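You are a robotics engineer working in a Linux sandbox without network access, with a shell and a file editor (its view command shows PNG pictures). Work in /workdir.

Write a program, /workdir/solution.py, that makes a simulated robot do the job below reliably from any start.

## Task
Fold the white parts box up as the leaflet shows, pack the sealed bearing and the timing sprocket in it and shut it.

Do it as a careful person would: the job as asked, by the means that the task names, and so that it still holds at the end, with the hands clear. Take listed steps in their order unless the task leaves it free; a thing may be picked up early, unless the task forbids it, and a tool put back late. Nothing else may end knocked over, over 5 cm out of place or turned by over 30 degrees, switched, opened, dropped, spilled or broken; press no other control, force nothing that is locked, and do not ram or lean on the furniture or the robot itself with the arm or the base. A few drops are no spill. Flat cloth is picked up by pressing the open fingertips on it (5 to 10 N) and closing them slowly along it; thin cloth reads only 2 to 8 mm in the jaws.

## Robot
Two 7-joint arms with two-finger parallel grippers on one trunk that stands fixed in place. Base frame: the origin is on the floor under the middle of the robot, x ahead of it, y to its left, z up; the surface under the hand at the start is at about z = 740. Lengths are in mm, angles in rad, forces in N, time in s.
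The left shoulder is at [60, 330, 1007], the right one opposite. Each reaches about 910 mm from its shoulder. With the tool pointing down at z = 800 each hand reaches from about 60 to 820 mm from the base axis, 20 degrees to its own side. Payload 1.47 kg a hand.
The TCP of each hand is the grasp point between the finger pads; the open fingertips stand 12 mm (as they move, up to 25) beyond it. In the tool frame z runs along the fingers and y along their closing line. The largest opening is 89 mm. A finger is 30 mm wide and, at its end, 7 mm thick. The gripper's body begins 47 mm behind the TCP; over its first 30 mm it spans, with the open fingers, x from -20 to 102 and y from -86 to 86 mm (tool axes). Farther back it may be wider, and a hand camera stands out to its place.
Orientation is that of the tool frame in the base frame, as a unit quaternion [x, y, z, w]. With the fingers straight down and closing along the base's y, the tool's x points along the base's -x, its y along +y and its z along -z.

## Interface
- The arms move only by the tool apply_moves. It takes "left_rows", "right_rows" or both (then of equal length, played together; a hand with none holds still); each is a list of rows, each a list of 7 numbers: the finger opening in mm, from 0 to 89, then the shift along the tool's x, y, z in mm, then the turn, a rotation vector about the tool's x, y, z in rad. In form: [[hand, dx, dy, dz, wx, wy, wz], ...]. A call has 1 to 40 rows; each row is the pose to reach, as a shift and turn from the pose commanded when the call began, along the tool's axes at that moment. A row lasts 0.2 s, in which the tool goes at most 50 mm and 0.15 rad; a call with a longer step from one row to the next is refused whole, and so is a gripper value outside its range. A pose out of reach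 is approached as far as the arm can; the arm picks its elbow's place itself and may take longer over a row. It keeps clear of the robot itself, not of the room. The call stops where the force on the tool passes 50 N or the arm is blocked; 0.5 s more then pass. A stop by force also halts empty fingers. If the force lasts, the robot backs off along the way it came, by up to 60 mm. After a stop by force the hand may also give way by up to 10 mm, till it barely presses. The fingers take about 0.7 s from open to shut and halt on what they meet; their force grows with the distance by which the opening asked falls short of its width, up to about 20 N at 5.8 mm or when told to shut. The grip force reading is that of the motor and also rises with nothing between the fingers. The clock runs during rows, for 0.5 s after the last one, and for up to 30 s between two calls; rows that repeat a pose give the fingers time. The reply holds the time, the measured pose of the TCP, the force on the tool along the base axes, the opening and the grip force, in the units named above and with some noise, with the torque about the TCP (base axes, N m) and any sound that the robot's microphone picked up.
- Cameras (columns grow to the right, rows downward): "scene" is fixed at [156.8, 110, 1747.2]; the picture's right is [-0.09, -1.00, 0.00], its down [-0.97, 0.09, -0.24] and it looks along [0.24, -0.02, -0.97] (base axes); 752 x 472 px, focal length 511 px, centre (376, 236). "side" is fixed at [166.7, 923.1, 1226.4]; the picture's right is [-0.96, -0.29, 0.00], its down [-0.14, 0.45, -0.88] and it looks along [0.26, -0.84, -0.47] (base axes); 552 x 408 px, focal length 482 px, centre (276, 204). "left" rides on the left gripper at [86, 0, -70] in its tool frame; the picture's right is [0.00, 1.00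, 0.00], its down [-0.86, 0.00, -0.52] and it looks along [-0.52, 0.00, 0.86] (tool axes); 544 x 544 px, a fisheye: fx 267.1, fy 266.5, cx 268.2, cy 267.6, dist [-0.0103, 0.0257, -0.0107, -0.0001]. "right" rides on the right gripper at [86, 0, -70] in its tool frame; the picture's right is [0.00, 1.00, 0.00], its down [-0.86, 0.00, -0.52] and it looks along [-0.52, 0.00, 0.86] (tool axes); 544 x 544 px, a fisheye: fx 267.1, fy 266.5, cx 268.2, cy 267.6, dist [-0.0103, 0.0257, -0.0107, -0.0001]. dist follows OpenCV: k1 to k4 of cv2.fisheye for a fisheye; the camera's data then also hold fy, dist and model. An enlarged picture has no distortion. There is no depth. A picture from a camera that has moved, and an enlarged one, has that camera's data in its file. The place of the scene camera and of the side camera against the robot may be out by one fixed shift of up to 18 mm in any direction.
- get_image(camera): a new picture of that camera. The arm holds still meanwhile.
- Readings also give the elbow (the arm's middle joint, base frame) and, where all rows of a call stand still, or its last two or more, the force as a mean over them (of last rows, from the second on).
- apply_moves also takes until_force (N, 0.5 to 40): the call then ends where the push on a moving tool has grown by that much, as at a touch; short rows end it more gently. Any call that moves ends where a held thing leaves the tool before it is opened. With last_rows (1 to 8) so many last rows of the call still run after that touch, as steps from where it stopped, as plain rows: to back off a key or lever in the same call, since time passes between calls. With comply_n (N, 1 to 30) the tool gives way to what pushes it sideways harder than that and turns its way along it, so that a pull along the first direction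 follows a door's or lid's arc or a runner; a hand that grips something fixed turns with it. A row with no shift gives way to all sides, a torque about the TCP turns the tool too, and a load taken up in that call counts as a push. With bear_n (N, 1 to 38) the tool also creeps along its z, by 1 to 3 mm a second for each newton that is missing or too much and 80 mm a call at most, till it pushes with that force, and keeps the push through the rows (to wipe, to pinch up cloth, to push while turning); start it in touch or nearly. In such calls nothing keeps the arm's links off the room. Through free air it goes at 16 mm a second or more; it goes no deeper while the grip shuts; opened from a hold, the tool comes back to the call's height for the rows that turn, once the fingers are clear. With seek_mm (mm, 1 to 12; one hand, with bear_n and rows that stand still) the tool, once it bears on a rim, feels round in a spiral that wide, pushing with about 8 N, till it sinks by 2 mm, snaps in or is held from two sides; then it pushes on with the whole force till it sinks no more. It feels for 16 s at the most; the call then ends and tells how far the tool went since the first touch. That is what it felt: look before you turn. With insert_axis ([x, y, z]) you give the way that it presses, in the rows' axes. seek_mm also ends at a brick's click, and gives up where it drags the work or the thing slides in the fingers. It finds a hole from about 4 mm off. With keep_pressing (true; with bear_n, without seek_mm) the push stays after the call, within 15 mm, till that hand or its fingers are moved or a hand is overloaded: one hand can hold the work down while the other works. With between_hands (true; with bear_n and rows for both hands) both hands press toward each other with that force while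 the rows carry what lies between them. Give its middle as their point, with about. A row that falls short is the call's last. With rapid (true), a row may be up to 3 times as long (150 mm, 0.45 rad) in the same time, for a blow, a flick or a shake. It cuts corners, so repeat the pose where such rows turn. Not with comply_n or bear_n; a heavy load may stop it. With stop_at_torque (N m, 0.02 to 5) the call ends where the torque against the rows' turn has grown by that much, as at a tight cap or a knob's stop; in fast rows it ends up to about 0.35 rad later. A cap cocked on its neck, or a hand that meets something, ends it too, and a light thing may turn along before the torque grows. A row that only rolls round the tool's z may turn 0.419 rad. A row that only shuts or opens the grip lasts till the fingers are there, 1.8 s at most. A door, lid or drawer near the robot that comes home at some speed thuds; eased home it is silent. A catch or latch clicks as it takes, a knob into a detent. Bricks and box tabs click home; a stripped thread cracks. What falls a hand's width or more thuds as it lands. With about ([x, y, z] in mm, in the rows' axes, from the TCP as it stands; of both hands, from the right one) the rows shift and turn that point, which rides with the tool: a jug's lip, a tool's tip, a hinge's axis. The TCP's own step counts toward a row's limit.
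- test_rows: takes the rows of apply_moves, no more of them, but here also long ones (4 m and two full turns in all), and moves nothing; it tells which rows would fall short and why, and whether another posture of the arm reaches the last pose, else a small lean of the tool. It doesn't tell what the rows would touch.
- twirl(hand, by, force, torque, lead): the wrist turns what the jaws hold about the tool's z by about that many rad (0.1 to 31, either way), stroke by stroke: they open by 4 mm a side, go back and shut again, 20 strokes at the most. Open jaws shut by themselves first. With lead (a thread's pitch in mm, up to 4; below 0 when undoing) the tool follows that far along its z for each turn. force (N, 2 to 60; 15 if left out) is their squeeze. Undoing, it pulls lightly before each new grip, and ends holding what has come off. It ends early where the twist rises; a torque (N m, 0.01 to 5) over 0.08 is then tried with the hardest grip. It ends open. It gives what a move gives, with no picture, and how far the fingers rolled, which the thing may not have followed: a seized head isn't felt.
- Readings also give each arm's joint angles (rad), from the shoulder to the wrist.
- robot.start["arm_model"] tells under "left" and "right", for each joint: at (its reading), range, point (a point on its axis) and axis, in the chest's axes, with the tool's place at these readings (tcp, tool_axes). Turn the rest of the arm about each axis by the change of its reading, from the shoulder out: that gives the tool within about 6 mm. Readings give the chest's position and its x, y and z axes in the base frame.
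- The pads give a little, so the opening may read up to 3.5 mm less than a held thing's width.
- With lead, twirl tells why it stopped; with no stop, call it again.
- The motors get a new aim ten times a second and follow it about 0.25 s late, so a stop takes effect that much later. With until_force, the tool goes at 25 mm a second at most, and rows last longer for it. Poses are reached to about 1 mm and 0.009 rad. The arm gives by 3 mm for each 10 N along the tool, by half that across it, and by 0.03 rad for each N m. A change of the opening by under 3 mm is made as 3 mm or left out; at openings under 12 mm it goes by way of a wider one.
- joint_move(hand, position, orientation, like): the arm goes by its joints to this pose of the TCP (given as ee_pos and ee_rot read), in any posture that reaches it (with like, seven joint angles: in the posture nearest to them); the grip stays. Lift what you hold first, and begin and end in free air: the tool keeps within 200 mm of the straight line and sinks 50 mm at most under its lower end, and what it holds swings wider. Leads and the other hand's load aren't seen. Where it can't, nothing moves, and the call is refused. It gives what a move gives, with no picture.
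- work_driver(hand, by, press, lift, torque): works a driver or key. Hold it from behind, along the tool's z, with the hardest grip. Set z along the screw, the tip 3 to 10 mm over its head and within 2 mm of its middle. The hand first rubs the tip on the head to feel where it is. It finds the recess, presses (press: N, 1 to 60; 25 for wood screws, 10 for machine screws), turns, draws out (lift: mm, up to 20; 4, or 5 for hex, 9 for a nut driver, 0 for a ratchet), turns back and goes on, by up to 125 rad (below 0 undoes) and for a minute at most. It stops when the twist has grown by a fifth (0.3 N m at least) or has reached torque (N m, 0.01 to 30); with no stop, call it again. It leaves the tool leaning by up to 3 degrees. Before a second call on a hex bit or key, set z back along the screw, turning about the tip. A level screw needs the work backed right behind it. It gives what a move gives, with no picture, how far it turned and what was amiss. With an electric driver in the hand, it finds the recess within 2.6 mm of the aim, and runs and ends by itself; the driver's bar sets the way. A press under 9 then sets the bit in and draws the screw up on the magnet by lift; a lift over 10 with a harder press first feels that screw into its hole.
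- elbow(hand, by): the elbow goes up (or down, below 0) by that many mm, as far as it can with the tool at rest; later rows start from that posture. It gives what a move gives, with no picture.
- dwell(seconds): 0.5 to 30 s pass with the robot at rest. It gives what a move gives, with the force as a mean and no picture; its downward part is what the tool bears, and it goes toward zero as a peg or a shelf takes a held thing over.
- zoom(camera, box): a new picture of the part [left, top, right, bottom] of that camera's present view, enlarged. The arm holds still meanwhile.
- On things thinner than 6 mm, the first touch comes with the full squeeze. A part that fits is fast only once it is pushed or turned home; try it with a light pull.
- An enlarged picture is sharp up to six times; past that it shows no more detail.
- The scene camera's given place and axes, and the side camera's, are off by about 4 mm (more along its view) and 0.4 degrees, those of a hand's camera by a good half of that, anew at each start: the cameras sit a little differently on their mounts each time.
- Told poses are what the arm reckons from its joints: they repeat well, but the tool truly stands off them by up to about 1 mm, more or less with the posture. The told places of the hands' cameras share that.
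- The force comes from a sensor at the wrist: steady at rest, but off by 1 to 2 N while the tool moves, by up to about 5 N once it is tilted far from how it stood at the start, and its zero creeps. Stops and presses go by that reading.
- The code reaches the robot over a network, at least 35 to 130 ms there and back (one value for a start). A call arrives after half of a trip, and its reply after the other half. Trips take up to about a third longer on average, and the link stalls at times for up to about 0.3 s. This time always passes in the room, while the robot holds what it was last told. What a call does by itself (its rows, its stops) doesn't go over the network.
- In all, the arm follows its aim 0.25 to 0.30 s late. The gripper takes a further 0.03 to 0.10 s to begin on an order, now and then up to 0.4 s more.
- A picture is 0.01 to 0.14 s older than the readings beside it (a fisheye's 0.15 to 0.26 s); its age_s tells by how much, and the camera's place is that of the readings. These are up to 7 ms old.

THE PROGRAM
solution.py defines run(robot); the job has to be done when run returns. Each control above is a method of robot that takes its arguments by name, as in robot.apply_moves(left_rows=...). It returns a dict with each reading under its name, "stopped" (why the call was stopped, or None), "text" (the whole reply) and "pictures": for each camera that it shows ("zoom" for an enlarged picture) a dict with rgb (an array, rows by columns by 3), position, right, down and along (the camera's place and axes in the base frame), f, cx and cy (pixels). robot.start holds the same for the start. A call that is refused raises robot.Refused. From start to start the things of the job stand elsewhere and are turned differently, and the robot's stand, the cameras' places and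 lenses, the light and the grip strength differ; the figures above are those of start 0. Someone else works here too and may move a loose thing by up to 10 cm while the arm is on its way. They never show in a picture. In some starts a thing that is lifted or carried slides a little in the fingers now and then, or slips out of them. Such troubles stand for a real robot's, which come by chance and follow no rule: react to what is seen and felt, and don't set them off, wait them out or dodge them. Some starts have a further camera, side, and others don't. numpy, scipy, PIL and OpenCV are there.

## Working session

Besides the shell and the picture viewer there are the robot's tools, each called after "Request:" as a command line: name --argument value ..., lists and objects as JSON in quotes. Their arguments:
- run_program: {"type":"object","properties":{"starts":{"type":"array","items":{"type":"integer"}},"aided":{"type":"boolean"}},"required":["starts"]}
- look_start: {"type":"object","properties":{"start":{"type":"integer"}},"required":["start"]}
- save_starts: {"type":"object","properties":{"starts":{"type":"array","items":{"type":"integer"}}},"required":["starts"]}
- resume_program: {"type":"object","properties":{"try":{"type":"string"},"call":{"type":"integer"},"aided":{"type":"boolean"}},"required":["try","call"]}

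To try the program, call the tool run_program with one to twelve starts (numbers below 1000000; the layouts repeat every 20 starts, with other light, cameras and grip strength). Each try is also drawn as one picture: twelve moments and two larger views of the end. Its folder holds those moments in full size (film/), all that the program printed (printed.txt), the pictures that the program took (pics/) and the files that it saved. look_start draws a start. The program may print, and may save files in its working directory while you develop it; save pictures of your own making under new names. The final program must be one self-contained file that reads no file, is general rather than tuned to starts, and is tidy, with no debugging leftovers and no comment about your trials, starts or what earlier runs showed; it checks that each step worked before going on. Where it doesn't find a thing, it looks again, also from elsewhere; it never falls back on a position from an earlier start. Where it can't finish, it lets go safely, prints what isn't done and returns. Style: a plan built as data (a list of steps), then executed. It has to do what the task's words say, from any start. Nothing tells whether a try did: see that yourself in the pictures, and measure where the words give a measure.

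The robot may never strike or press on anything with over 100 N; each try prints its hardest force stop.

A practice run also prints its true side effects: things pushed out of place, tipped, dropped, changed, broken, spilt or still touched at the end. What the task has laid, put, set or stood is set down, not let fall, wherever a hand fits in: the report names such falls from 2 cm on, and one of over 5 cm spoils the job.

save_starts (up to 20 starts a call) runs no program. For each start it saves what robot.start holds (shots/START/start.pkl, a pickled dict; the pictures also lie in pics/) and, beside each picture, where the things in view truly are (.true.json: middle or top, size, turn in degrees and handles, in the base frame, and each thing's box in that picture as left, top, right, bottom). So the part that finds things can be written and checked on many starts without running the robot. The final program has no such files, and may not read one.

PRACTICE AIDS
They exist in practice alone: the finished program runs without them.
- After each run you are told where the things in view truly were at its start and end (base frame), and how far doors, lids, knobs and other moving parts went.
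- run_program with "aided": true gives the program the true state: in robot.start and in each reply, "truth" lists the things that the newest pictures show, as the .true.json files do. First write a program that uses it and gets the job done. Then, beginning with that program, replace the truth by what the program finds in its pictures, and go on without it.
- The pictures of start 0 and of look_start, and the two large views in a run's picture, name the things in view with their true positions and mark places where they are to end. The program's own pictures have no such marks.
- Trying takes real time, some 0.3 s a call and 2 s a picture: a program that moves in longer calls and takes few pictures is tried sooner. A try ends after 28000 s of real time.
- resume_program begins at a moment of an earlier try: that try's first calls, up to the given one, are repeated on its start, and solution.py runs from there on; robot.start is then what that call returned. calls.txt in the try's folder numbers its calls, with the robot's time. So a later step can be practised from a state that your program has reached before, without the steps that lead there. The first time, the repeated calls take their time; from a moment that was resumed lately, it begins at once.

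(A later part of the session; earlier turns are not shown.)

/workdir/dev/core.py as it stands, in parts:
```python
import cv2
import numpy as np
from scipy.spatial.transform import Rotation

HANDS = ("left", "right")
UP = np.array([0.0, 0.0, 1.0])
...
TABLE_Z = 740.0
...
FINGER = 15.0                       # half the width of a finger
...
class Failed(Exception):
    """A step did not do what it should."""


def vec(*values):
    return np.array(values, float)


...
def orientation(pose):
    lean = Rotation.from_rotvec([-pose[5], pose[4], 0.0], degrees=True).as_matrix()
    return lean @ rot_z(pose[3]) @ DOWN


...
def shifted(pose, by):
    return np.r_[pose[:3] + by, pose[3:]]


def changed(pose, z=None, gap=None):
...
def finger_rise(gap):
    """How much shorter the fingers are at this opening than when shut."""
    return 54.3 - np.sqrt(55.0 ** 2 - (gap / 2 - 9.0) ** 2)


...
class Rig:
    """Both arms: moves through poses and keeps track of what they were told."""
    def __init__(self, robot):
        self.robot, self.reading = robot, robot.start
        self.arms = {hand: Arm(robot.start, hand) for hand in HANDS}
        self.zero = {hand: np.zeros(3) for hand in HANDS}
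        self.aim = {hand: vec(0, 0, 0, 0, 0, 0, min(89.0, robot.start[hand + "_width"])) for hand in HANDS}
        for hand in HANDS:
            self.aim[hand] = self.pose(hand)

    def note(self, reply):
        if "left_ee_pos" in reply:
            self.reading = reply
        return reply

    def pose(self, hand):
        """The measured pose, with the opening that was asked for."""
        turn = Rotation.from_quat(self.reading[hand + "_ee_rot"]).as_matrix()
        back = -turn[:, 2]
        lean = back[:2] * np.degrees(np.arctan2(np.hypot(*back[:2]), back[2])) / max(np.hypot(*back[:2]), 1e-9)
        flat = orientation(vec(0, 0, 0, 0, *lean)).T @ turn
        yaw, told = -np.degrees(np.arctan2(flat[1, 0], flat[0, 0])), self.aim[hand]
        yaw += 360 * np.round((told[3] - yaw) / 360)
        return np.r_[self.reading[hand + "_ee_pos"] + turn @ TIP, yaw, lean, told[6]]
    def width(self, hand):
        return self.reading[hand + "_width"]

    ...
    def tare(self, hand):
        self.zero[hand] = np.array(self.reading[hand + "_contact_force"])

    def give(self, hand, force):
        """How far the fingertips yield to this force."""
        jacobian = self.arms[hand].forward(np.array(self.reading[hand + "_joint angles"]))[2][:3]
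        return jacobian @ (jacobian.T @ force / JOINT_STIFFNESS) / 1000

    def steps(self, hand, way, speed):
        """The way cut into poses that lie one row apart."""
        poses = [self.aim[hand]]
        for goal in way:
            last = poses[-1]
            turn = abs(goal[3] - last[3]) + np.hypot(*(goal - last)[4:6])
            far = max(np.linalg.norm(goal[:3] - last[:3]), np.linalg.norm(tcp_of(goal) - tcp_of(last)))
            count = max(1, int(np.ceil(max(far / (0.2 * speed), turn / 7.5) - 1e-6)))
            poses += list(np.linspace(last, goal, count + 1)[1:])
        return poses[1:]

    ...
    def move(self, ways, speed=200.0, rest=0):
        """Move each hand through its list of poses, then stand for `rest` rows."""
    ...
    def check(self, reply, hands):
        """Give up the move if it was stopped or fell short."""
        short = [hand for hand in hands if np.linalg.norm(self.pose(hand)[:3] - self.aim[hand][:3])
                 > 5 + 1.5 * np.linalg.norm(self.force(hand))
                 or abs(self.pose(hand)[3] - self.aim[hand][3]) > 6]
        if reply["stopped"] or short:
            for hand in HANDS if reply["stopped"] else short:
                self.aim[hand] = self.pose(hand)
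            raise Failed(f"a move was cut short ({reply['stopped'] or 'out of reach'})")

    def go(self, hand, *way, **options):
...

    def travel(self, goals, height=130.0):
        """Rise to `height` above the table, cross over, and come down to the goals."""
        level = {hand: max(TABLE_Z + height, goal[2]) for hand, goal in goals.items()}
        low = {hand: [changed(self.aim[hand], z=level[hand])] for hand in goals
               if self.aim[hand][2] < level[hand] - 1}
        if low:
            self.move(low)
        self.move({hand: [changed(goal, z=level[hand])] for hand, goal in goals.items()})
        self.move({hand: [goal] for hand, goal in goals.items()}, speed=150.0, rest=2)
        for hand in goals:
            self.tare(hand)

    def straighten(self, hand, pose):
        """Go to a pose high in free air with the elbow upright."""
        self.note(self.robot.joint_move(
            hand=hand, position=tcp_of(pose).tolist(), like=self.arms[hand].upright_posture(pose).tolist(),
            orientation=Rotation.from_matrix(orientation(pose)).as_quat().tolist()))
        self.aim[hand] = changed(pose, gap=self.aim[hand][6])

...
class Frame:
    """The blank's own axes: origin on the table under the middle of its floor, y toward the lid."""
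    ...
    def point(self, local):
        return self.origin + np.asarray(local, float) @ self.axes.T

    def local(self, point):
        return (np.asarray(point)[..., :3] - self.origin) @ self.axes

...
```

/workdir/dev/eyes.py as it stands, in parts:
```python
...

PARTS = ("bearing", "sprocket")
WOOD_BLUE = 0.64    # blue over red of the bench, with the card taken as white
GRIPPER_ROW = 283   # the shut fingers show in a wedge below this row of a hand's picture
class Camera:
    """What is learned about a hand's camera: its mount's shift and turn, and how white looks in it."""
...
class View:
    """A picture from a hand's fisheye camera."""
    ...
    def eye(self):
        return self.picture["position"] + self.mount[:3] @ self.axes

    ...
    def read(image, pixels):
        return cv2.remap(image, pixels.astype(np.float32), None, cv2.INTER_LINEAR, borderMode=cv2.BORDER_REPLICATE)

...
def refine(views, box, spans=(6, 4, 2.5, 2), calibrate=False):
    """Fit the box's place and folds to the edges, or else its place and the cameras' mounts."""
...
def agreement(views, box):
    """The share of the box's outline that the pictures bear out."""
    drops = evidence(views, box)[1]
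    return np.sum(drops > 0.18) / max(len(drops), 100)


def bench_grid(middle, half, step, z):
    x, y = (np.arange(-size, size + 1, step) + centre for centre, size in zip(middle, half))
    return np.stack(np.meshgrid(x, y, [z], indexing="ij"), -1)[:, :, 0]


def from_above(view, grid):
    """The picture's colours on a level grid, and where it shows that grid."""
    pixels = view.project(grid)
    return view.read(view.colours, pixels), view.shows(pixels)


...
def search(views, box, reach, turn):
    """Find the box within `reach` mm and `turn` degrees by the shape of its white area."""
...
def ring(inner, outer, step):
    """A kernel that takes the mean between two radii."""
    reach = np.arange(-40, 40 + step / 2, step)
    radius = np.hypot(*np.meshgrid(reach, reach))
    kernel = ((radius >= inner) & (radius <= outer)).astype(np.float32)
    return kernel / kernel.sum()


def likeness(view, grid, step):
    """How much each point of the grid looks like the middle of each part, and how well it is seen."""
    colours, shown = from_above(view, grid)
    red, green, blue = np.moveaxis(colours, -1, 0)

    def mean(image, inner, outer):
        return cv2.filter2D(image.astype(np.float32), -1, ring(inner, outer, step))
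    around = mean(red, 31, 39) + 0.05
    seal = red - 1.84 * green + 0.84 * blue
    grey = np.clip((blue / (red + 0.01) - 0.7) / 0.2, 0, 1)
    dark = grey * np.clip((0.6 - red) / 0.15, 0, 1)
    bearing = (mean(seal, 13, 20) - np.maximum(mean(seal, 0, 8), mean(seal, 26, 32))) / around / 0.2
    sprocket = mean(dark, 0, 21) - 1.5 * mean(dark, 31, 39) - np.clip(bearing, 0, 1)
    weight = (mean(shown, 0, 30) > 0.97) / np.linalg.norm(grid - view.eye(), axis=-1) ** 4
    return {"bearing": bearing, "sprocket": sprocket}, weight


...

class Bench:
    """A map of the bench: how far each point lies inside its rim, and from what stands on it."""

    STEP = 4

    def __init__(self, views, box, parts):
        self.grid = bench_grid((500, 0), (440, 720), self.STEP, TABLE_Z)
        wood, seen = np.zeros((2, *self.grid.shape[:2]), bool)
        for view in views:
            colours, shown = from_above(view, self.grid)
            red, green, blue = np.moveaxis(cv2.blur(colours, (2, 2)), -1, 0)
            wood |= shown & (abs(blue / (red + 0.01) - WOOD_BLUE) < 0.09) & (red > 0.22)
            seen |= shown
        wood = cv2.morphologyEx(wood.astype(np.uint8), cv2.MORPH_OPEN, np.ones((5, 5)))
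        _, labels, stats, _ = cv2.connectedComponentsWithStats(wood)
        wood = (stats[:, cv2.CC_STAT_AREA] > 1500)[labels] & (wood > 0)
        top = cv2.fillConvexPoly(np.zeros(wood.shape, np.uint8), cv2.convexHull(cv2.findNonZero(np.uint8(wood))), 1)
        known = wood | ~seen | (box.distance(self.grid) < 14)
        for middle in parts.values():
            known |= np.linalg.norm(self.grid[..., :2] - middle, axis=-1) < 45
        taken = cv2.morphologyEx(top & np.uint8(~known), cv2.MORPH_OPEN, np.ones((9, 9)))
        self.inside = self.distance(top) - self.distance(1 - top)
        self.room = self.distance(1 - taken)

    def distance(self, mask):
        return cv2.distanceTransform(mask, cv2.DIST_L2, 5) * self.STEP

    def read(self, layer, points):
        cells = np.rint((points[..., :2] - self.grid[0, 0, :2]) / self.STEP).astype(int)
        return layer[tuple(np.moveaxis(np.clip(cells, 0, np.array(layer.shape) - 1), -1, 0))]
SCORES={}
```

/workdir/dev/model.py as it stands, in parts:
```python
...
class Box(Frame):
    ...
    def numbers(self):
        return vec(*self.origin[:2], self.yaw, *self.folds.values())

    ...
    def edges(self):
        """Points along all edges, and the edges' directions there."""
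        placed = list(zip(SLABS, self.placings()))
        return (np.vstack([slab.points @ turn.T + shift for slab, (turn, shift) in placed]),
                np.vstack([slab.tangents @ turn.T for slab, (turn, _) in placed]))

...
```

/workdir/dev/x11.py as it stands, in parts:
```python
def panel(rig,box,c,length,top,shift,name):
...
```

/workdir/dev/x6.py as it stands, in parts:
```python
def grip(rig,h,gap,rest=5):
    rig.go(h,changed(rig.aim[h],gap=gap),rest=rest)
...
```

```bash
cd /workdir/dev; cp core.py old/core_v1.py; cp ops.py old/ops_v1.py; cp dbg.py old/dbg_v1.py; mv x?.py x1?.py old/; python3 - <<'E'
s=open('core.py').read()
s=s.replace('''import cv2
import numpy as np
''','''"""Fold the white parts box, pack the sealed bearing and the timing sprocket, and shut it."""

from dataclasses import dataclass, field
from typing import Callable

import cv2
import numpy as np
''')
s=s.replace('''    """A step did not do what it should."""
''','''    """A step did not do what it should."""


class Slipped(Failed):
    """What the jaws held has left them."""
''')
s=s.replace('''        self.robot, self.reading = robot, robot.start
''','''        self.robot, self.reading, self.clicks = robot, robot.start, 0
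''')
s=s.replace('''            self.reading = reply
        return reply
''','''            self.reading = reply
        self.clicks += sum(line.count("click") for line in reply["text"].splitlines() if line.startswith("heard"))
        return reply

    def picture(self, hand):
        return self.note(self.robot.get_image(camera=hand))["pictures"][hand]

    def wait(self, seconds):
        if seconds:
            self.note(self.robot.dwell(seconds=seconds))
''')
s=s.replace('''            turn = abs(goal[3] - last[3]) + np.hypot(*(goal - last)[4:6])
''','''            only_rolls = not np.any(np.r_[(goal - last)[:3], goal[4:6], last[4:6]])
            turn = abs(goal[3] - last[3]) / (2.5 if only_rolls else 1) + np.hypot(*(goal - last)[4:6])
''')
s=s.replace('''            raise Failed(f"a move was cut short ({reply['stopped'] or 'out of reach'})")
''','''            why = reply["stopped"] or "out of reach"
            raise (Slipped if "left the tool" in why else Failed)(f"a move was cut short ({why})")
''')
a=s.index('    def travel('); b=s.index('    def straighten(')
s=s[:a]+'''    def grip(self, hand, gap, rest=5):
        self.go(hand, changed(self.aim[hand], gap=gap), rest=rest)

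    def rise(self, hands, height):
        """Take the load off without dragging anything, then go straight up to this height over the bench."""
        self.move({hand: [shifted(self.pose(hand), UP * 4)] for hand in hands}, speed=40.0)
        self.move({hand: [changed(self.aim[hand], z=max(self.aim[hand][2], TABLE_Z + height))] for hand in hands})

'''+s[b:]
open('core.py','w').write(s)
s=open('eyes.py').read()
s=s.replace('''PARTS = ("bearing", "sprocket")
''','''PARTS = {"bearing": 18.0, "sprocket": 10.0}    # the height at which each part's marks are looked for
''')
a=s.index('def likeness('); b=s.index('class Bench')
s=s[:a]+'''def likeness(view, name, grid, step):
    """How much each point of the grid looks like the middle of the part, and how well it is seen."""
    colours, shown = from_above(view, grid)
    red, green, blue = np.moveaxis(colours, -1, 0)

    def mean(image, inner, outer):
        return cv2.filter2D(image.astype(np.float32), -1, ring(inner, outer, step))
    seal = (red - 1.84 * green + 0.84 * blue) * 5    # the bearing's red seal; nil for wood and for grey
    score = (mean(seal, 13, 20) - np.maximum(mean(seal, 0, 8), mean(seal, 26, 32))) / (mean(red, 31, 39) + 0.05)
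    if name == "sprocket":
        dark = np.clip((blue / (red + 0.01) - 0.7) / 0.2, 0, 1) * np.clip((0.6 - red) / 0.15, 0, 1)
        score = mean(dark, 0, 23) - 1.5 * mean(dark, 31, 39) - np.clip(score, 0, 1)
    return score, (mean(shown, 0, 30) > 0.97) / np.linalg.norm(grid - view.eye(), axis=-1) ** 4


def find_part(views, name, middle, half, bench=None):
    """The part's middle, if it lies within `half` of `middle` (and on the bench), or else None."""
    step = 2
    grid = bench_grid(middle, np.add(half, 40), step, TABLE_Z + PARTS[name] + 1)
    scores, weights = np.moveaxis([likeness(view, name, grid, step) for view in views], 1, 0)
    score = np.sum(scores * weights, 0) / (np.sum(weights, 0) + 1e-30) * np.all(abs(grid[..., :2] - middle) <= half, -1)
    if bench:
        score *= bench.read(bench.inside, grid) > 5
    best = np.unravel_index(score.argmax(), score.shape)
    SCORES[name] = score[best], (score * (np.linalg.norm(grid - grid[best], axis=-1) > 45)).max()
    if score[best] < 0.5:
        return None
    return grid[(score > 0.85 * score[best]) & (np.linalg.norm(grid - grid[best], axis=-1) < 15)].mean(0)[:2]


'''+s[b:]
s=s.replace('def __init__(self, views, box, parts):','def __init__(self, views, box):')
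a=s.index('        known = wood'); b=s.index('        self.inside =')
s=s[:a]+'''        other = top & np.uint8(seen & ~wood & (box.distance(self.grid) > 14))
        _, labels, stats, _ = cv2.connectedComponentsWithStats(cv2.morphologyEx(other, cv2.MORPH_OPEN, np.ones((9, 9))))
        taken = np.uint8((stats[:, cv2.CC_STAT_AREA] > 700)[labels] & (labels > 0))
'''+s[b:]
open('eyes.py','w').write(s)
E
cat > ops.py <<'E'


# ---------------------------------------------------------------- touching the card

def lowest_corner(pose):
    """How far the lowest corner of the shut fingers lies under the middle of their end."""
    return np.abs(orientation(pose)[2, :2]) @ [FINGER, 4.6]


def hover(pose, height=10.0):
    return shifted(pose, UP * (height + lowest_corner(pose)))


def press_down(rig, spots, force=26.0):
    """From just above its spot, each hand presses straight down on the card."""
    rig.move({hand: [hover(spot, -2.5)] for hand, spot in spots.items()}, speed=25.0, rest=2)
    wants = {hand: (changed(hover(spot, 0), z=rig.pose(hand)[2]), UP * force) for hand, spot in spots.items()}
    if rig.bear(wants, speed=30.0, within=0.12 * force + 1) > 0.4 * force + 1:
        raise Failed("the card is not where the hand presses")


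class Crease:
    """A hinge line on the bench, and a shut hand that works on its panel with its narrow side."""

    def __init__(self, rig, box, hand, yaw, at, out, length):
        self.rig, self.box, self.hand, self.yaw = rig, box, hand, yaw
        self.at, self.out, self.length, self.floor = vec(*at, 0), vec(*out, 0), length, 0.5

    def pose(self, away, z, force=(0, 0)):
        """The finger's leading edge so far from the hinge and so high, when it bears `force`."""
        pose = self.box.pose(self.at + self.out * (away + FINGER) + UP * z, self.yaw)
        return shifted(pose, -self.rig.give(self.hand, self.push(*force)))

    def ready(self):
        return self.pose(self.length + 6, 8)

    def push(self, outward, upward):
        return self.box.axes @ self.out * outward + UP * upward

    def where(self):
        offset = self.box.local(self.rig.pose(self.hand)) - self.at
        return offset @ self.out - FINGER, offset[2]

    def felt(self):
        force = self.rig.force(self.hand) @ self.box.axes
        return force @ self.out, force[2]

    def bite(self, edge, force, down):
        """With the fingertips on the bench, push against the card's edge, and tell where it is."""
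        self.rig.go(self.hand, self.pose(edge + 2, self.floor - 0.3), speed=20.0)
        self.rig.bear({self.hand: (self.pose(edge, self.floor), self.push(force, down))}, speed=8.0, within=1.2)
        return self.where()[0]

    def prise(self, force, upto=46, sag=0.0):
        """Lift the panel's edge off the bench by friction, far enough for the crease to set."""
        rig, hand, length = self.rig, self.hand, self.length

        def arc(degrees):
            angle, reach = np.radians(degrees), length - sag * min(1, degrees / 20) ** 2
            return shifted(start, self.push(reach * np.cos(angle) - length, reach * np.sin(angle) + min(2, degrees / 2)))
        for more in (1.0, 1.2, 1.4):
            rig.go(hand, self.pose(length + 6, -3), speed=25.0, rest=2)
            on_bench = self.felt()[1] > 2
            self.floor = self.where()[1] if on_bench else 0.8
            if self.floor > 2.6:
                raise Failed("the finger stands on the card instead of beside it")
            edge = self.bite(length, 0.75 * force * more, 2.0 * on_bench)
            rig.go(hand, shifted(rig.aim[hand], UP * 5), speed=3.0)
            rig.go(hand, self.pose(edge + 2, self.floor + 3.5), speed=10.0)
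            edge = self.bite(edge, force * more, 2.0 * on_bench)
            start = rig.aim[hand]
            angles = np.r_[np.degrees(np.arange(1, 11) / length), np.linspace(630 / length, upto, 20)]
            rig.go(hand, *map(arc, angles), speed=30.0, rest=2)
            LOG('prise', edge - length, self.floor, np.array(self.where()), np.array(self.felt()))
            if self.felt()[0] > 2.0:
                self.at += self.out * (edge + 1 - length)
                return
            rig.go(hand, self.pose(length + 6, self.where()[1]), self.ready(), speed=50.0)
        raise Failed("the card's edge slid off the finger")

    def fold_over(self, degrees, hold, aside=(0, 0, 0), force=4.5):
        """Get behind the raised panel, push it over, keep it there for a while and ease it back."""
        rig, hand, length = self.rig, self.hand, self.length

        def arc(degrees):
            cos, sin = np.cos(np.radians(degrees)), np.sin(np.radians(degrees))
            bear = force * sin, -force * cos * (degrees > 90)
            if degrees <= 90:
                return self.pose(length * cos + 1.5 * sin, max(self.floor + 3, 1.5 + length * sin - 13), bear)
            return self.pose((length - 13) * cos + 1.5 * sin, 1.5 + (length - 13) * sin - 1.5 * cos, bear)
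        rig.go(hand, self.pose(length + 3, self.where()[1]), self.pose(length + 3, self.floor + 3), speed=50.0)
        self.at += aside
        rig.go(hand, *map(arc, np.linspace(20, degrees, 24)), speed=50.0, rest=2)
        LOG('over', degrees, np.array(self.where()), np.array(self.felt()))
        rig.wait(hold)
        rig.go(hand, *map(arc, np.linspace(degrees, 0.45 * degrees - 10, 9)), speed=80.0)


def forward(degrees):
    """The direction of a front panel that is folded this far in all, in the box's axes."""
    return vec(0, -np.cos(np.radians(degrees)), np.sin(np.radians(degrees)))


def backward(degrees):
    """The same for a back panel."""
    return forward(180 - degrees)


def on_inner_wall(wall, roll, reach):
    """A point of the inner wall's outer face; `roll` is the sum of the two folds at the wall's top."""
    return (vec(0, -91.5, 1.5) + 51.1 * forward(wall) + 6.9 * forward(wall + 0.58 * roll)
            + reach * forward(wall + roll) - 1.5 * forward(wall + roll + 90))


def on_back(reach, *folds):
    """A point of the outer face of the back wall, the lid or the flap, given the folds up to it."""
    angles = np.cumsum(folds)
    hinge = sum((length * backward(angle) for length, angle in zip((51.1, 173.4), angles[:-1])), vec(0, 91.5, 1.5))
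    return hinge + reach * backward(angles[-1]) + 1.5 * backward(angles[-1] - 90)


def from_behind(box, point, lean=50):
    """The left hand, leaning back, with the leading edge of its fingertips at this point."""
    return box.pose(point + 4.6 * backward(-lean), 180, (0, lean))


def from_front(box, point, lean=45):
    """The right hand, leaning to the front, with the leading edge of its fingertips at this point."""
    return box.pose(point - 4.6 * backward(lean), -180, (0, -lean))
E
cat > job.py <<'E'


# ---------------------------------------------------------------- what is known of the scene

SIGN = {"left": 1, "right": -1}
RIGHT_SHOULDER = vec(60, -330)
PARK_Y = {"left": 320.0, "right": -130.0}
PARK_HEIGHT = 246.0


class Job:
    """The robot, and what it has seen of the box, the parts and the bench."""

    def __init__(self, robot):
        self.rig = Rig(robot)
        self.cameras = {hand: Camera() for hand in HANDS}
        self.box = self.bench = self.spot = None
        self.parts = {}
        self.attempt = 0

    def views(self, hands=HANDS):
        return [View(self.rig.picture(hand), self.cameras[hand]) for hand in hands]

    def overview(self, x=420.0):
        """Pictures of the whole bench from high up, with the hands turned both ways."""
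        views = []
        for yaw in (0, 180):
            poses = {hand: vec(x, 200 * SIGN[hand], TABLE_Z + 280, yaw * SIGN[hand], 0, 0, 0) for hand in HANDS}
            self.stand(poses)
            views += self.views()
        return views

    def stand(self, poses):
        """Go to upright poses high up, turn there, and come to rest with the elbows up."""
        rig = self.rig
        rig.move({hand: [np.r_[pose[:3], rig.aim[hand][3], 0, 0, pose[6]]] for hand, pose in poses.items()})
        rig.move({hand: [pose] for hand, pose in poses.items()}, rest=2)
        for hand, pose in poses.items():
            if abs(rig.reading[hand + "_joint angles"][2]) > 0.5:
                rig.straighten(hand, pose)
                rig.go(hand, pose, rest=1)

    def parking(self, hand, yaw, gap=0.0):
        return vec(max(self.spot.origin[0], 430) - 86, PARK_Y[hand], TABLE_Z + PARK_HEIGHT, yaw, 0, 0, gap)

    def park(self, yaw=180):
        self.rig.rise(HANDS, 120)
        self.stand({hand: self.parking(hand, yaw * SIGN[hand]) for hand in HANDS})

    def look(self, expected):
        """Clear the view and measure the box again; `expected` names the folds that may have changed."""
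        self.park()
        views = self.views()
        box = track(views, self.box, expected)
        if box is None:
            views = self.overview()
            box = track(views, self.box, expected)
            self.park()
        if box is None:
            raise Failed("the box cannot be made out")
        self.box = box
        for name in self.parts:
            inside = find_part(views, name, box.origin[:2], (62, 62))
            if inside is not None:
                self.parts[name] = inside

    def reach(self, goals):
        """From the parking places to the goals, one hand after the other, if the box still lies as seen."""
        rig = self.rig
        self.stand({hand: self.parking(hand, goal[3], goal[6]) for hand, goal in goals.items()})
        for hand, goal in goals.items():
            rig.go(hand, changed(goal, z=max(goal[2], TABLE_Z + 110)), rest=2)
        self.confirm(goals)
        rig.move({hand: [goal] for hand, goal in goals.items()}, speed=150.0, rest=2)
        for hand in goals:
            rig.tare(hand)

    def confirm(self, hands):
        if agreement(self.views(hands), self.box) < 0.3:
            raise Failed("the box has been moved")

    def let_go(self):
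        """Open what pinches the card and draw each hand back along its fingers."""
        rig = self.rig
        for hand in HANDS:
            rig.aim[hand] = pose = rig.pose(hand)
            if pose[2] < TABLE_Z + 120:
                if 1.5 < rig.width(hand) < 30:
                    rig.grip(hand, 40)
                rig.go(hand, shifted(rig.aim[hand], -70 * orientation(pose)[:, 2]), speed=80.0)

    def is_packed(self, name):
        return bool(np.all(abs(self.box.local(np.r_[self.parts[name], 0])[:2]) < 64))


# ---------------------------------------------------------------- getting ready

def survey(job):
    """Find the blank, the parts and a free place to work in."""
    if not job.attempt:
        for hand in HANDS:
            job.rig.straighten(hand, vec(420, 200 * SIGN[hand], TABLE_Z + 280, 0, 0, 0, 0))
    views = job.overview(420.0 + 40 * job.attempt * (-1) ** job.attempt)
    box = search(views, Box(480, 60, 0), 240, 60)
    box = refine(views, box, (12, 8, 6, 4, 2.5, 2, 2), calibrate=True)
    if agreement(views, box) < 0.6:
        raise Failed("the blank cannot be made out")
    job.box, job.bench = box, Bench(views, box)
    job.spot = free_spot(job.bench)
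    locate_parts(job, views, PARTS)


def locate_parts(job, views, names):
    for name in names:
        middle = find_part(views, name, (500, -50), (340, 500), job.bench)
        if middle is None:
            raise Failed(f"the {name} cannot be found")
        job.parts[name] = middle


def free_spot(bench):
    """Where the blank lies square to the robot, on the bench, clear of the leaflet and in easy reach."""
    def cost(spot):
        outline = spot.edges()[0]
        crowded = max(0, 50 - bench.read(bench.room, outline).min())
        overhang = max(0, 20 - bench.read(bench.inside, outline).min())
        return 100 * crowded + 10 * overhang + abs(spot.origin[0] - 450)
    return min((Box(x, 0, 0) for x in range(350, 511, 5)), key=cost)


def between(box, goal, share):
    return Box(*(box.numbers() + (goal.numbers() - box.numbers()) * share)[:3])


def leeway(job, points):
    """How far a part's middle at these points is from the blank's way to its spot and the fingers' places there."""
    swept = [between(job.box, job.spot, share).distance(points) for share in np.linspace(0, 1, 9)]
    fingers = [np.linalg.norm((points - job.spot.point(place))[..., :2], axis=-1) - 20
               for place in ((0, -222, 0), (-160, 0, 0), (160, 0, 0))]
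    return np.min(swept + fingers, 0)


def out_of_the_way(job, name):
    return leeway(job, np.r_[job.parts[name], TABLE_Z]) > 42


def move_aside(job, name):
    """Set the part down at the nearest place where it hinders nothing."""
    bench, grid = job.bench, job.bench.grid
    free = (leeway(job, grid) > 65) & (job.spot.local(grid)[..., 1] < -130)
    free &= (bench.read(bench.inside, grid) > 50) & (bench.read(bench.room, grid) > 90)
    free &= abs(np.linalg.norm(grid[..., :2] - RIGHT_SHOULDER, axis=-1) - 430) < 190
    for other in job.parts.keys() - {name}:
        free &= np.linalg.norm(grid[..., :2] - job.parts[other], axis=-1) > 100
    if not free.any():
        raise Failed(f"there is no room for the {name}")
    goal = grid[free][np.linalg.norm(grid[free][:, :2] - job.parts[name], axis=1).argmin()]
    held = pick_up(job, name)
    set_down(job, name, [np.r_[goal[:2], held[2:]]], 0.0)


def at_spot(job):
    return np.linalg.norm(job.box.origin - job.spot.origin) < 12 and abs(job.box.yaw - job.spot.yaw) < 4


def slide_blank(job):
    """Press on the blank with both hands and draw it to its spot."""
    rig, box = job.rig, job.box
    holds = {"right": ((0, -117, CARD), -30, (0, -10)), "left": ((0, 220, CARD), 30, (0, 10))}

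    def spots(box):
        return {hand: changed(box.pose(*hold), yaw=hold[1]) for hand, hold in holds.items()}
    job.reach({hand: hover(spot) for hand, spot in spots(box).items()})
    press_down(rig, spots(box), 8.0)
    stages = [spots(between(box, job.spot, share)) for share in np.linspace(0, 1, 21)]
    turns = np.linspace(0, job.spot.yaw - box.yaw, 21)
    rig.move({hand: [rig.aim[hand] + stage[hand] - stages[0][hand] for stage in stages] for hand in HANDS},
             speed=50.0, rest=2)
    job.box = job.spot


def calibrate(job):
    """See the blank with both hands turned both ways, which shows how the cameras sit on them."""
    views = []
    for yaw, shift in ((0, 130), (180, 0)):
        job.stand({hand: shifted(job.parking(hand, yaw * SIGN[hand]), vec(shift, 0, 0)) for hand in HANDS})
        views += job.views()
    job.box = refine(views, job.box, (6, 4, 2.5, 2, 2), calibrate=True)


# ---------------------------------------------------------------- folding

def fold_side(job, where):
    rig, box, side = job.rig, job.box, SIDES[where]
    crease = Crease(rig, box, "right", 0, (86.5 * side, 0), (side, 0), 52.0)
    hold = box.pose((0, 35, CARD), 270, (0, 28))
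    job.reach({"right": crease.ready(), "left": hover(hold)})
    press_down(rig, {"left": hold})
    if box.folds[f"{where} side"] < 15:
        crease.prise(11.0)
    crease.fold_over(143, 8, aside=(0, -25, 0))


def fold_ear(job, where, end):
    """One hand pinches the side wall upright, the other sweeps the ear round."""
    rig, box, side, way = job.rig, job.box, SIDES[where], {"front": -1, "back": 1}[end]
    holder, sweeper = ("left", "right") if end == "front" else ("right", "left")

    def arc(degrees):
        cos, sin = np.cos(np.radians(degrees)), np.sin(np.radians(degrees))
        ear, behind = vec(-side * sin, way * cos, 0), vec(side * cos, way * sin, 0)
        return box.pose(vec(86.5 * side, 88.3 * way, 22) + 38 * ear + behind * (1.5 + abs(behind) @ [FINGER, 10, 0]), 0)
    job.reach({sweeper: changed(arc(-12), z=TABLE_Z + 85),
               holder: box.pose((86.5 * side, -42 * way, 28), -270 * way, (0, -20 * way), gap=56)})
    rig.grip(holder, 0)
    rig.go(sweeper, arc(-12), speed=100.0)
    rig.go(sweeper, *map(arc, np.linspace(-6, 172, 30)), speed=60.0, rest=2)
    rig.go(sweeper, *map(arc, np.linspace(166, 65, 9)), changed(arc(65), z=TABLE_Z + 85), speed=100.0)
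    rig.grip(holder, 56)


def hold_floor(job, goal):
    """The left hand holds the box down by its floor; the right one stands ready at `goal`."""
    hold = job.box.pose((0, 38, CARD), 270, (0, 17))
    job.reach({"right": goal, "left": hover(hold)})
    press_down(job.rig, {"left": hold})


def raise_front(job):
    """Stand the front wall up and crease the inner wall in over the ears."""
    rig, box = job.rig, job.box
    crease = Crease(rig, box, "right", -270, (0, -91.5), (0, -1), 107.8)
    hold_floor(job, crease.ready())
    if box.folds["front wall"] < 12:
        crease.prise(6.0, upto=42, sag=3.0)
    else:
        rig.go("right", crease.pose(100, 25), crease.pose(75, 55), speed=60.0)
    over = (60, 72), (40, 80), (15, 88), (0, 92), (-15, 90), (-30, 84), (-40, 72), (-42, 65), (-43, 57), (-72, 56)
    rig.go("right", *(crease.pose(*point) for point in over), speed=40.0, rest=2)
    PEEK(job, 'over')
    rig.go("right", *(box.pose(on_inner_wall(90, roll, 40) + (0, FINGER, -3), -270) for roll in (105, 120, 135)),
           speed=30.0, rest=2)
    PEEK(job, 'hook')
    rig.go("right", *(crease.pose(*point) for point in ((-72, 50), (-60, 70), (-30, 100), (0, 110))), speed=50.0)


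def roll_front(job):
    """With one finger on either side, turn the inner wall down and squeeze it against the front wall."""
    rig, box = job.rig, job.box

    def rolled(wall, roll):
        tip, lean = on_inner_wall(wall, roll, 36), min(40, (180 - roll) / 2)
        gap = min(62, (tip[1] + 93.5) / np.cos(np.radians(lean))) if roll > 95 else 62
        return box.pose(tip - backward(lean) * gap / 2 + backward(lean - 90) * finger_rise(gap), -180, (0, -lean), gap)

    def astride(z, lean, gap, span):
        return box.pose((0, -93 + span / 2, z), -180, (0, -lean), gap)
    hold_floor(job, rolled(35, 40))
    way = [rolled(*folds) for folds in ((48, 50), (60, 60), (75, 75), (87, 92), (90, 115), (90, 135), (90, 150))]
    way += [astride(*pose) for pose in ((18, 7, 30, 30), (5, 7, 30, 30), (5, 5, 0, 18), (5, 0, 0, 11), (5, 0, 40, 11))]
    for pose in way:
        try:
            rig.go("right", pose, speed=30.0, rest=3)
        except Slipped:     # the springy wall gave way between the jaws
            rig.go("right", pose, speed=30.0, rest=3)
        PEEK(job, 'roll')


def lock_front(job):
    """Press on the wall's top till its tabs click into the floor."""
    rig, spot = job.rig, job.box.pose((0, -88, 56), -270)
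    job.reach({"right": hover(spot)})
    for force in (8, 16, 25, 33):
        rig.bear({"right": (changed(spot, z=min(spot[2], rig.pose("right")[2])), UP * force)})


def fold_wing(job, where):
    rig, box, side = job.rig, job.box, SIDES[where]
    crease = Crease(rig, box, "left", 0, (82 * side, 252), (side, 0), 44.3)
    hold = box.pose((-15 * side, 185, CARD), -270, (-10 * side, -10))
    job.reach({"left": crease.ready(), "right": hover(hold)})
    press_down(rig, {"right": hold})
    if box.folds[f"{where} wing"] < 15:
        crease.prise(11.0)
    crease.fold_over(173, 2, aside=(0, 8, 0))


def fold_flap(job):
    """The flap is left short of square: its spring is what keeps the lid shut."""
    rig, box = job.rig, job.box
    crease = Crease(rig, box, "left", 270, (0, 316), (0, 1), 43.5)
    hold = box.pose((0, 200, CARD), -270, (0, -10))
    job.reach({"left": crease.ready(), "right": hover(hold)})
    press_down(rig, {"right": hold})
    if box.folds["flap"] < 15:
        crease.prise(11.0)
    crease.fold_over(112, 0)


def raise_back(job):
    """Lift the lid by its flap, get under it, and stand it and the back wall up."""
    rig, box = job.rig, job.box

    def go(speed, *points):
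        rig.go("left", *(from_behind(box, point) for point in points), speed=speed)
    hold = box.pose((0, -36, CARD), -270, (0, -18))
    job.reach({"right": hover(hold), "left": from_behind(box, vec(0, 356, 10))})
    press_down(rig, {"right": hold}, 24.0)
    if box.folds["back wall"] + box.folds["lid"] < 15:
        go(40.0, on_back(180, 0, 2.8))
        go(80.0, *(on_back(180, 0, lid) for lid in range(5, 61, 5)))
        go(120.0, *(on_back(180, 0, lid) for lid in range(55, 9, -5)))
    go(110.0, on_back(158, 0, 8), *(on_back(158, 0, lid) for lid in range(10, 86, 5)))
    go(80.0, on_back(60, 0, 85), on_back(10, 0, 80))
    go(30.0, *(on_back(9, wall, 80 - 0.4 * wall) for wall in range(5, 56, 5)))
    PEEK(job, 'pass 1')
    go(50.0, *(on_back(9, wall, 80 - 0.4 * wall) for wall in (40, 25)), on_back(51, 15) + (0, 16, -3))
    PEEK(job, 'rest 1')
    go(30.0, on_back(46, 14), *(on_back(44, wall) for wall in range(20, 91, 10)))
    rig.wait(8)
    PEEK(job, 'pass 2')
    go(60.0, *(on_back(44, wall) for wall in (75, 60, 45, 30)), vec(0, 190, 25), vec(0, 290, 40))


# ---------------------------------------------------------------- packing and shutting

def grasp_frame(job, name):
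    """The part's place, turned so that the open fingers keep clear of the other part."""
    middle = job.parts[name]

    def clearance(yaw):
        fingers = Frame(*middle, yaw).point([(x, y, 0) for x in (-FINGER, 0, FINGER) for y in (-45, 45)])[:, :2]
        return min(55, *(np.linalg.norm(fingers - job.parts[other], axis=1).min() for other in job.parts.keys() - {name}))
    return Frame(*middle, max(range(0, -180, -15), key=clearance))


def pick_up(job, name):
    """Look at the part from close by, take it from above and lift it a little."""
    rig = job.rig
    if job.attempt:
        locate_parts(job, job.overview(), [other for other in PARTS if not job.is_packed(other)])
    job.stand({hand: job.parking(hand, 0 if hand == "right" else 180) for hand in HANDS})
    rig.go("right", grasp_frame(job, name).pose((40, 0, 110), 0))
    for _ in range(3):
        rig.go("right", grasp_frame(job, name).pose((40, 0, 62), 0), rest=2)
        known, seen = job.parts[name], find_part(job.views(["right"]), name, job.parts[name], (110, 110))
        LOG('seen', name, known, seen, SCORES[name])
        if seen is None:
            raise Failed(f"the {name} is not where it was")
        job.parts[name] = seen
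        if np.linalg.norm(seen - known) < 15:
            break
    frame = grasp_frame(job, name)
    rig.go("right", frame.pose((0, 0, 62), 0, gap=76), rest=2)
    rig.go("right", frame.pose((0, 0, 3), 0, gap=76), speed=60.0, rest=2)
    rig.grip("right", 40, rest=4)
    if not is_holding(rig):
        rig.grip("right", 76)
        raise Failed(f"the jaws did not get the {name}")
    return frame.pose((0, 0, 28), 0, gap=40)


def is_holding(rig):
    return 44 < rig.width("right") < 56


def set_down(job, name, way, level):
    """Carry the part along the way and lower it till the surface at `level` takes it."""
    rig = job.rig
    rig.go("right", changed(rig.aim["right"], z=TABLE_Z + 28), speed=60.0)
    rig.go("right", *way, speed=120.0, rest=2)
    if not is_holding(rig):
        raise Failed(f"the {name} slipped out of the jaws")
    rig.tare("right")
    for z in (18, 14, 10, 7, 4.5, 2):
        rig.go("right", changed(way[-1], z=TABLE_Z + level + z), speed=60.0 if z == 18 else 20.0, rest=2)
        if rig.force("right")[2] > 2.5:
            break
    LOG('set', z, rig.force('right'), rig.width('right'))
    rig.grip("right", 64, rest=3)
    job.parts[name] = way[-1][:2]


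def pack(job, name):
    box = job.box
    others = [job.parts[other] for other in job.parts.keys() - {name} if job.is_packed(other)]
    slots = box.point([(-35, 0, 0), (35, 0, 0), (0, -32, 0), (0, 32, 0)])
    slot = max(slots, key=lambda slot: min([66, *(np.linalg.norm(slot[:2] - other) for other in others)]))
    held = pick_up(job, name)
    outside = (held - np.r_[box.origin, held[3:]])[:2]
    near = np.r_[box.origin[:2] + outside * min(1, 175 / np.linalg.norm(outside)), held[2], box.yaw, held[4:]]
    set_down(job, name, [near, changed(near, z=TABLE_Z + 72), np.r_[slot[:2], TABLE_Z + 72, near[3:]]], CARD)


def tuck_flap(job):
    """The left hand brings the lid over and backs the box; the right one steers the flap in."""
    rig, box = job.rig, job.box
    wall, lid = box.folds["back wall"], box.folds["lid"]

    def at_flap(lid, flap, reach=20):
        return from_front(box, on_back(reach, 88, lid, flap))
    stop = from_front(box, vec(0, -94, 42), 58)
    job.reach({"right": shifted(stop, box.axes @ (0, -12, 0)), "left": from_behind(box, vec(0, 280, 40))})
    rig.move({"right": [stop], "left": [from_behind(box, on_back(25, wall - 10, lid - 10))]}, speed=80.0)
    rig.go("left", *(from_behind(box, on_back(25, *folds)) for folds in np.linspace((wall, lid), (75, 55), 4)),
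           from_behind(box, on_back(25, 87, 58), 45), from_behind(box, on_back(60, 87, 66), 30), speed=40.0, rest=2)
    PEEK(job, 'over')
    clear = box.axes @ (0, -40, 0)
    rig.go("right", shifted(stop, clear), shifted(at_flap(58, 55), clear), at_flap(58, 55), speed=80.0)
    rig.go("right", at_flap(70, 62), speed=30.0, rest=2)
    PEEK(job, 'flap')
    rig.go("left", from_behind(box, on_back(60, 87, 40), 30), from_behind(box, vec(0, 112, 85)),
           from_behind(box, vec(0, 108, 40)), speed=80.0)
    rig.go("left", from_behind(box, on_back(40, 88)), speed=30.0, rest=2)
    rig.go("right", at_flap(71, 80), at_flap(72, 104), speed=30.0, rest=2)
    PEEK(job, 'aimed')
    rig.go("right", at_flap(79, 102), changed(at_flap(79, 102), z=TABLE_Z + 60), speed=30.0, rest=2)
    PEEK(job, 'in')
    rig.go("right", shifted(rig.aim["right"], box.axes @ (0, -15, 0)), speed=50.0)


def shut_lid(job):
    rig, box = job.rig, job.box

    def above(y, z):
        return box.pose((0, y, z), -180, (0, -30))
    if box.folds["back wall"] + box.folds["lid"] < 160:
        tuck_flap(job)
    else:
        job.reach({"right": above(-100, 100), "left": from_behind(box, vec(0, 125, 40))})
        rig.go("left", from_behind(box, on_back(40, 88)), speed=30.0)
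    rig.go("right", above(-100, 100), above(-62, 100), speed=100.0)
    rig.go("right", above(-66, 54), speed=40.0, rest=2)
    rig.wait(8)
    PEEK(job, 'pressed')
    rig.go("right", above(-66, 90), speed=30.0)
    rig.go("left", shifted(rig.aim["left"], box.axes @ (0, 30, 0)), speed=30.0)


# ---------------------------------------------------------------- the plan

@dataclass
class Step:
    what: str
    act: Callable
    args: tuple = ()
    done: Callable = None                       # the check; without one, the action checks itself
    folds: dict = field(default_factory=dict)   # how the panels should stand afterwards


def folded(**least):
    return lambda job: all(job.box.folds[name.replace("_", " ")] >= angle for name, angle in least.items())


def panel_step(name, act, args, rest, least):
    return Step(f"fold the {name}", act, args, folded(**{name: least}), {name: rest})


def total(job, *names):
    return sum(job.box.folds[name] for name in names)


PLAN = [
    Step("find the blank and the parts", survey),
    *(Step(f"move the {name} out of the way", move_aside, (name,), lambda job, name=name: out_of_the_way(job, name))
      for name in PARTS),
    Step("slide the blank to a free place", slide_blank, (), at_spot),
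    Step("calibrate the cameras", calibrate),
    *(panel_step(f"{where} side", fold_side, (where,), 85, 76) for where in SIDES),
    *(panel_step(f"{where} {end} ear", fold_ear, (where, end), 90, 72) for end in ("front", "back") for where in SIDES),
    Step("raise the front wall", raise_front, (),
         lambda job: total(job, "front wall") > 35 and total(job, "front wall", "wall top", "inner wall") > 90,
         {"front wall": 58, "wall top": 43, "inner wall": 26}),
    Step("roll the inner wall down", roll_front, (),
         lambda job: total(job, "front wall") > 80 and total(job, "wall top", "inner wall") > 168,
         {"front wall": 90, "wall top": 75, "inner wall": 104, "near side": 89, "far side": 89}),
    Step("press the tabs home", lock_front, (), lambda job: job.rig.clicks >= 2, {"wall top": 87, "inner wall": 92}),
    *(panel_step(f"{where} wing", fold_wing, (where,), 96, 88) for where in SIDES),
    panel_step("flap", fold_flap, (), 60, 45),
    Step("raise the back wall and the lid", raise_back, (), folded(back_wall=22, lid=25), {"back wall": 45, "lid": 40}),
    *(Step(f"pack the {name}", pack, (name,), lambda job, name=name: job.is_packed(name)) for name in PARTS),
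    Step("shut the lid", shut_lid, (), lambda job: total(job, "back wall") > 82 and total(job, "back wall", "lid") > 176,
         {"back wall": 88, "lid": 93, "flap": 86}),
]
ATTEMPTS = 4


def carry_out(job, step):
    """Act, look, and act again till the step's check holds."""
    troubles = (Failed, job.rig.robot.Refused)
    for job.attempt in range(ATTEMPTS):
        if step.done and step.done(job):
            return
        try:
            step.act(job, *step.args)
            if not step.done:
                return
        except troubles as trouble:
            LOG('TROUBLE', trouble)
            job.let_go()
        if job.spot:
            job.look(step.folds)
    if not (step.done and step.done(job)):
        raise Failed(f"it did not hold after {ATTEMPTS} attempts")


def run(robot):
    job = Job(robot)
    for index, step in enumerate(PLAN):
        try:
            LOG('STEP', step.what)
            carry_out(job, step)
        except (Failed, robot.Refused) as trouble:
            print(f"Could not {step.what}: {trouble}.")
            print("Not done:", "; ".join(left.what for left in PLAN[index:]))
            job.let_go()
            return
    print("The box is folded, packed and shut.")
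E
```

```text
(no output)
```

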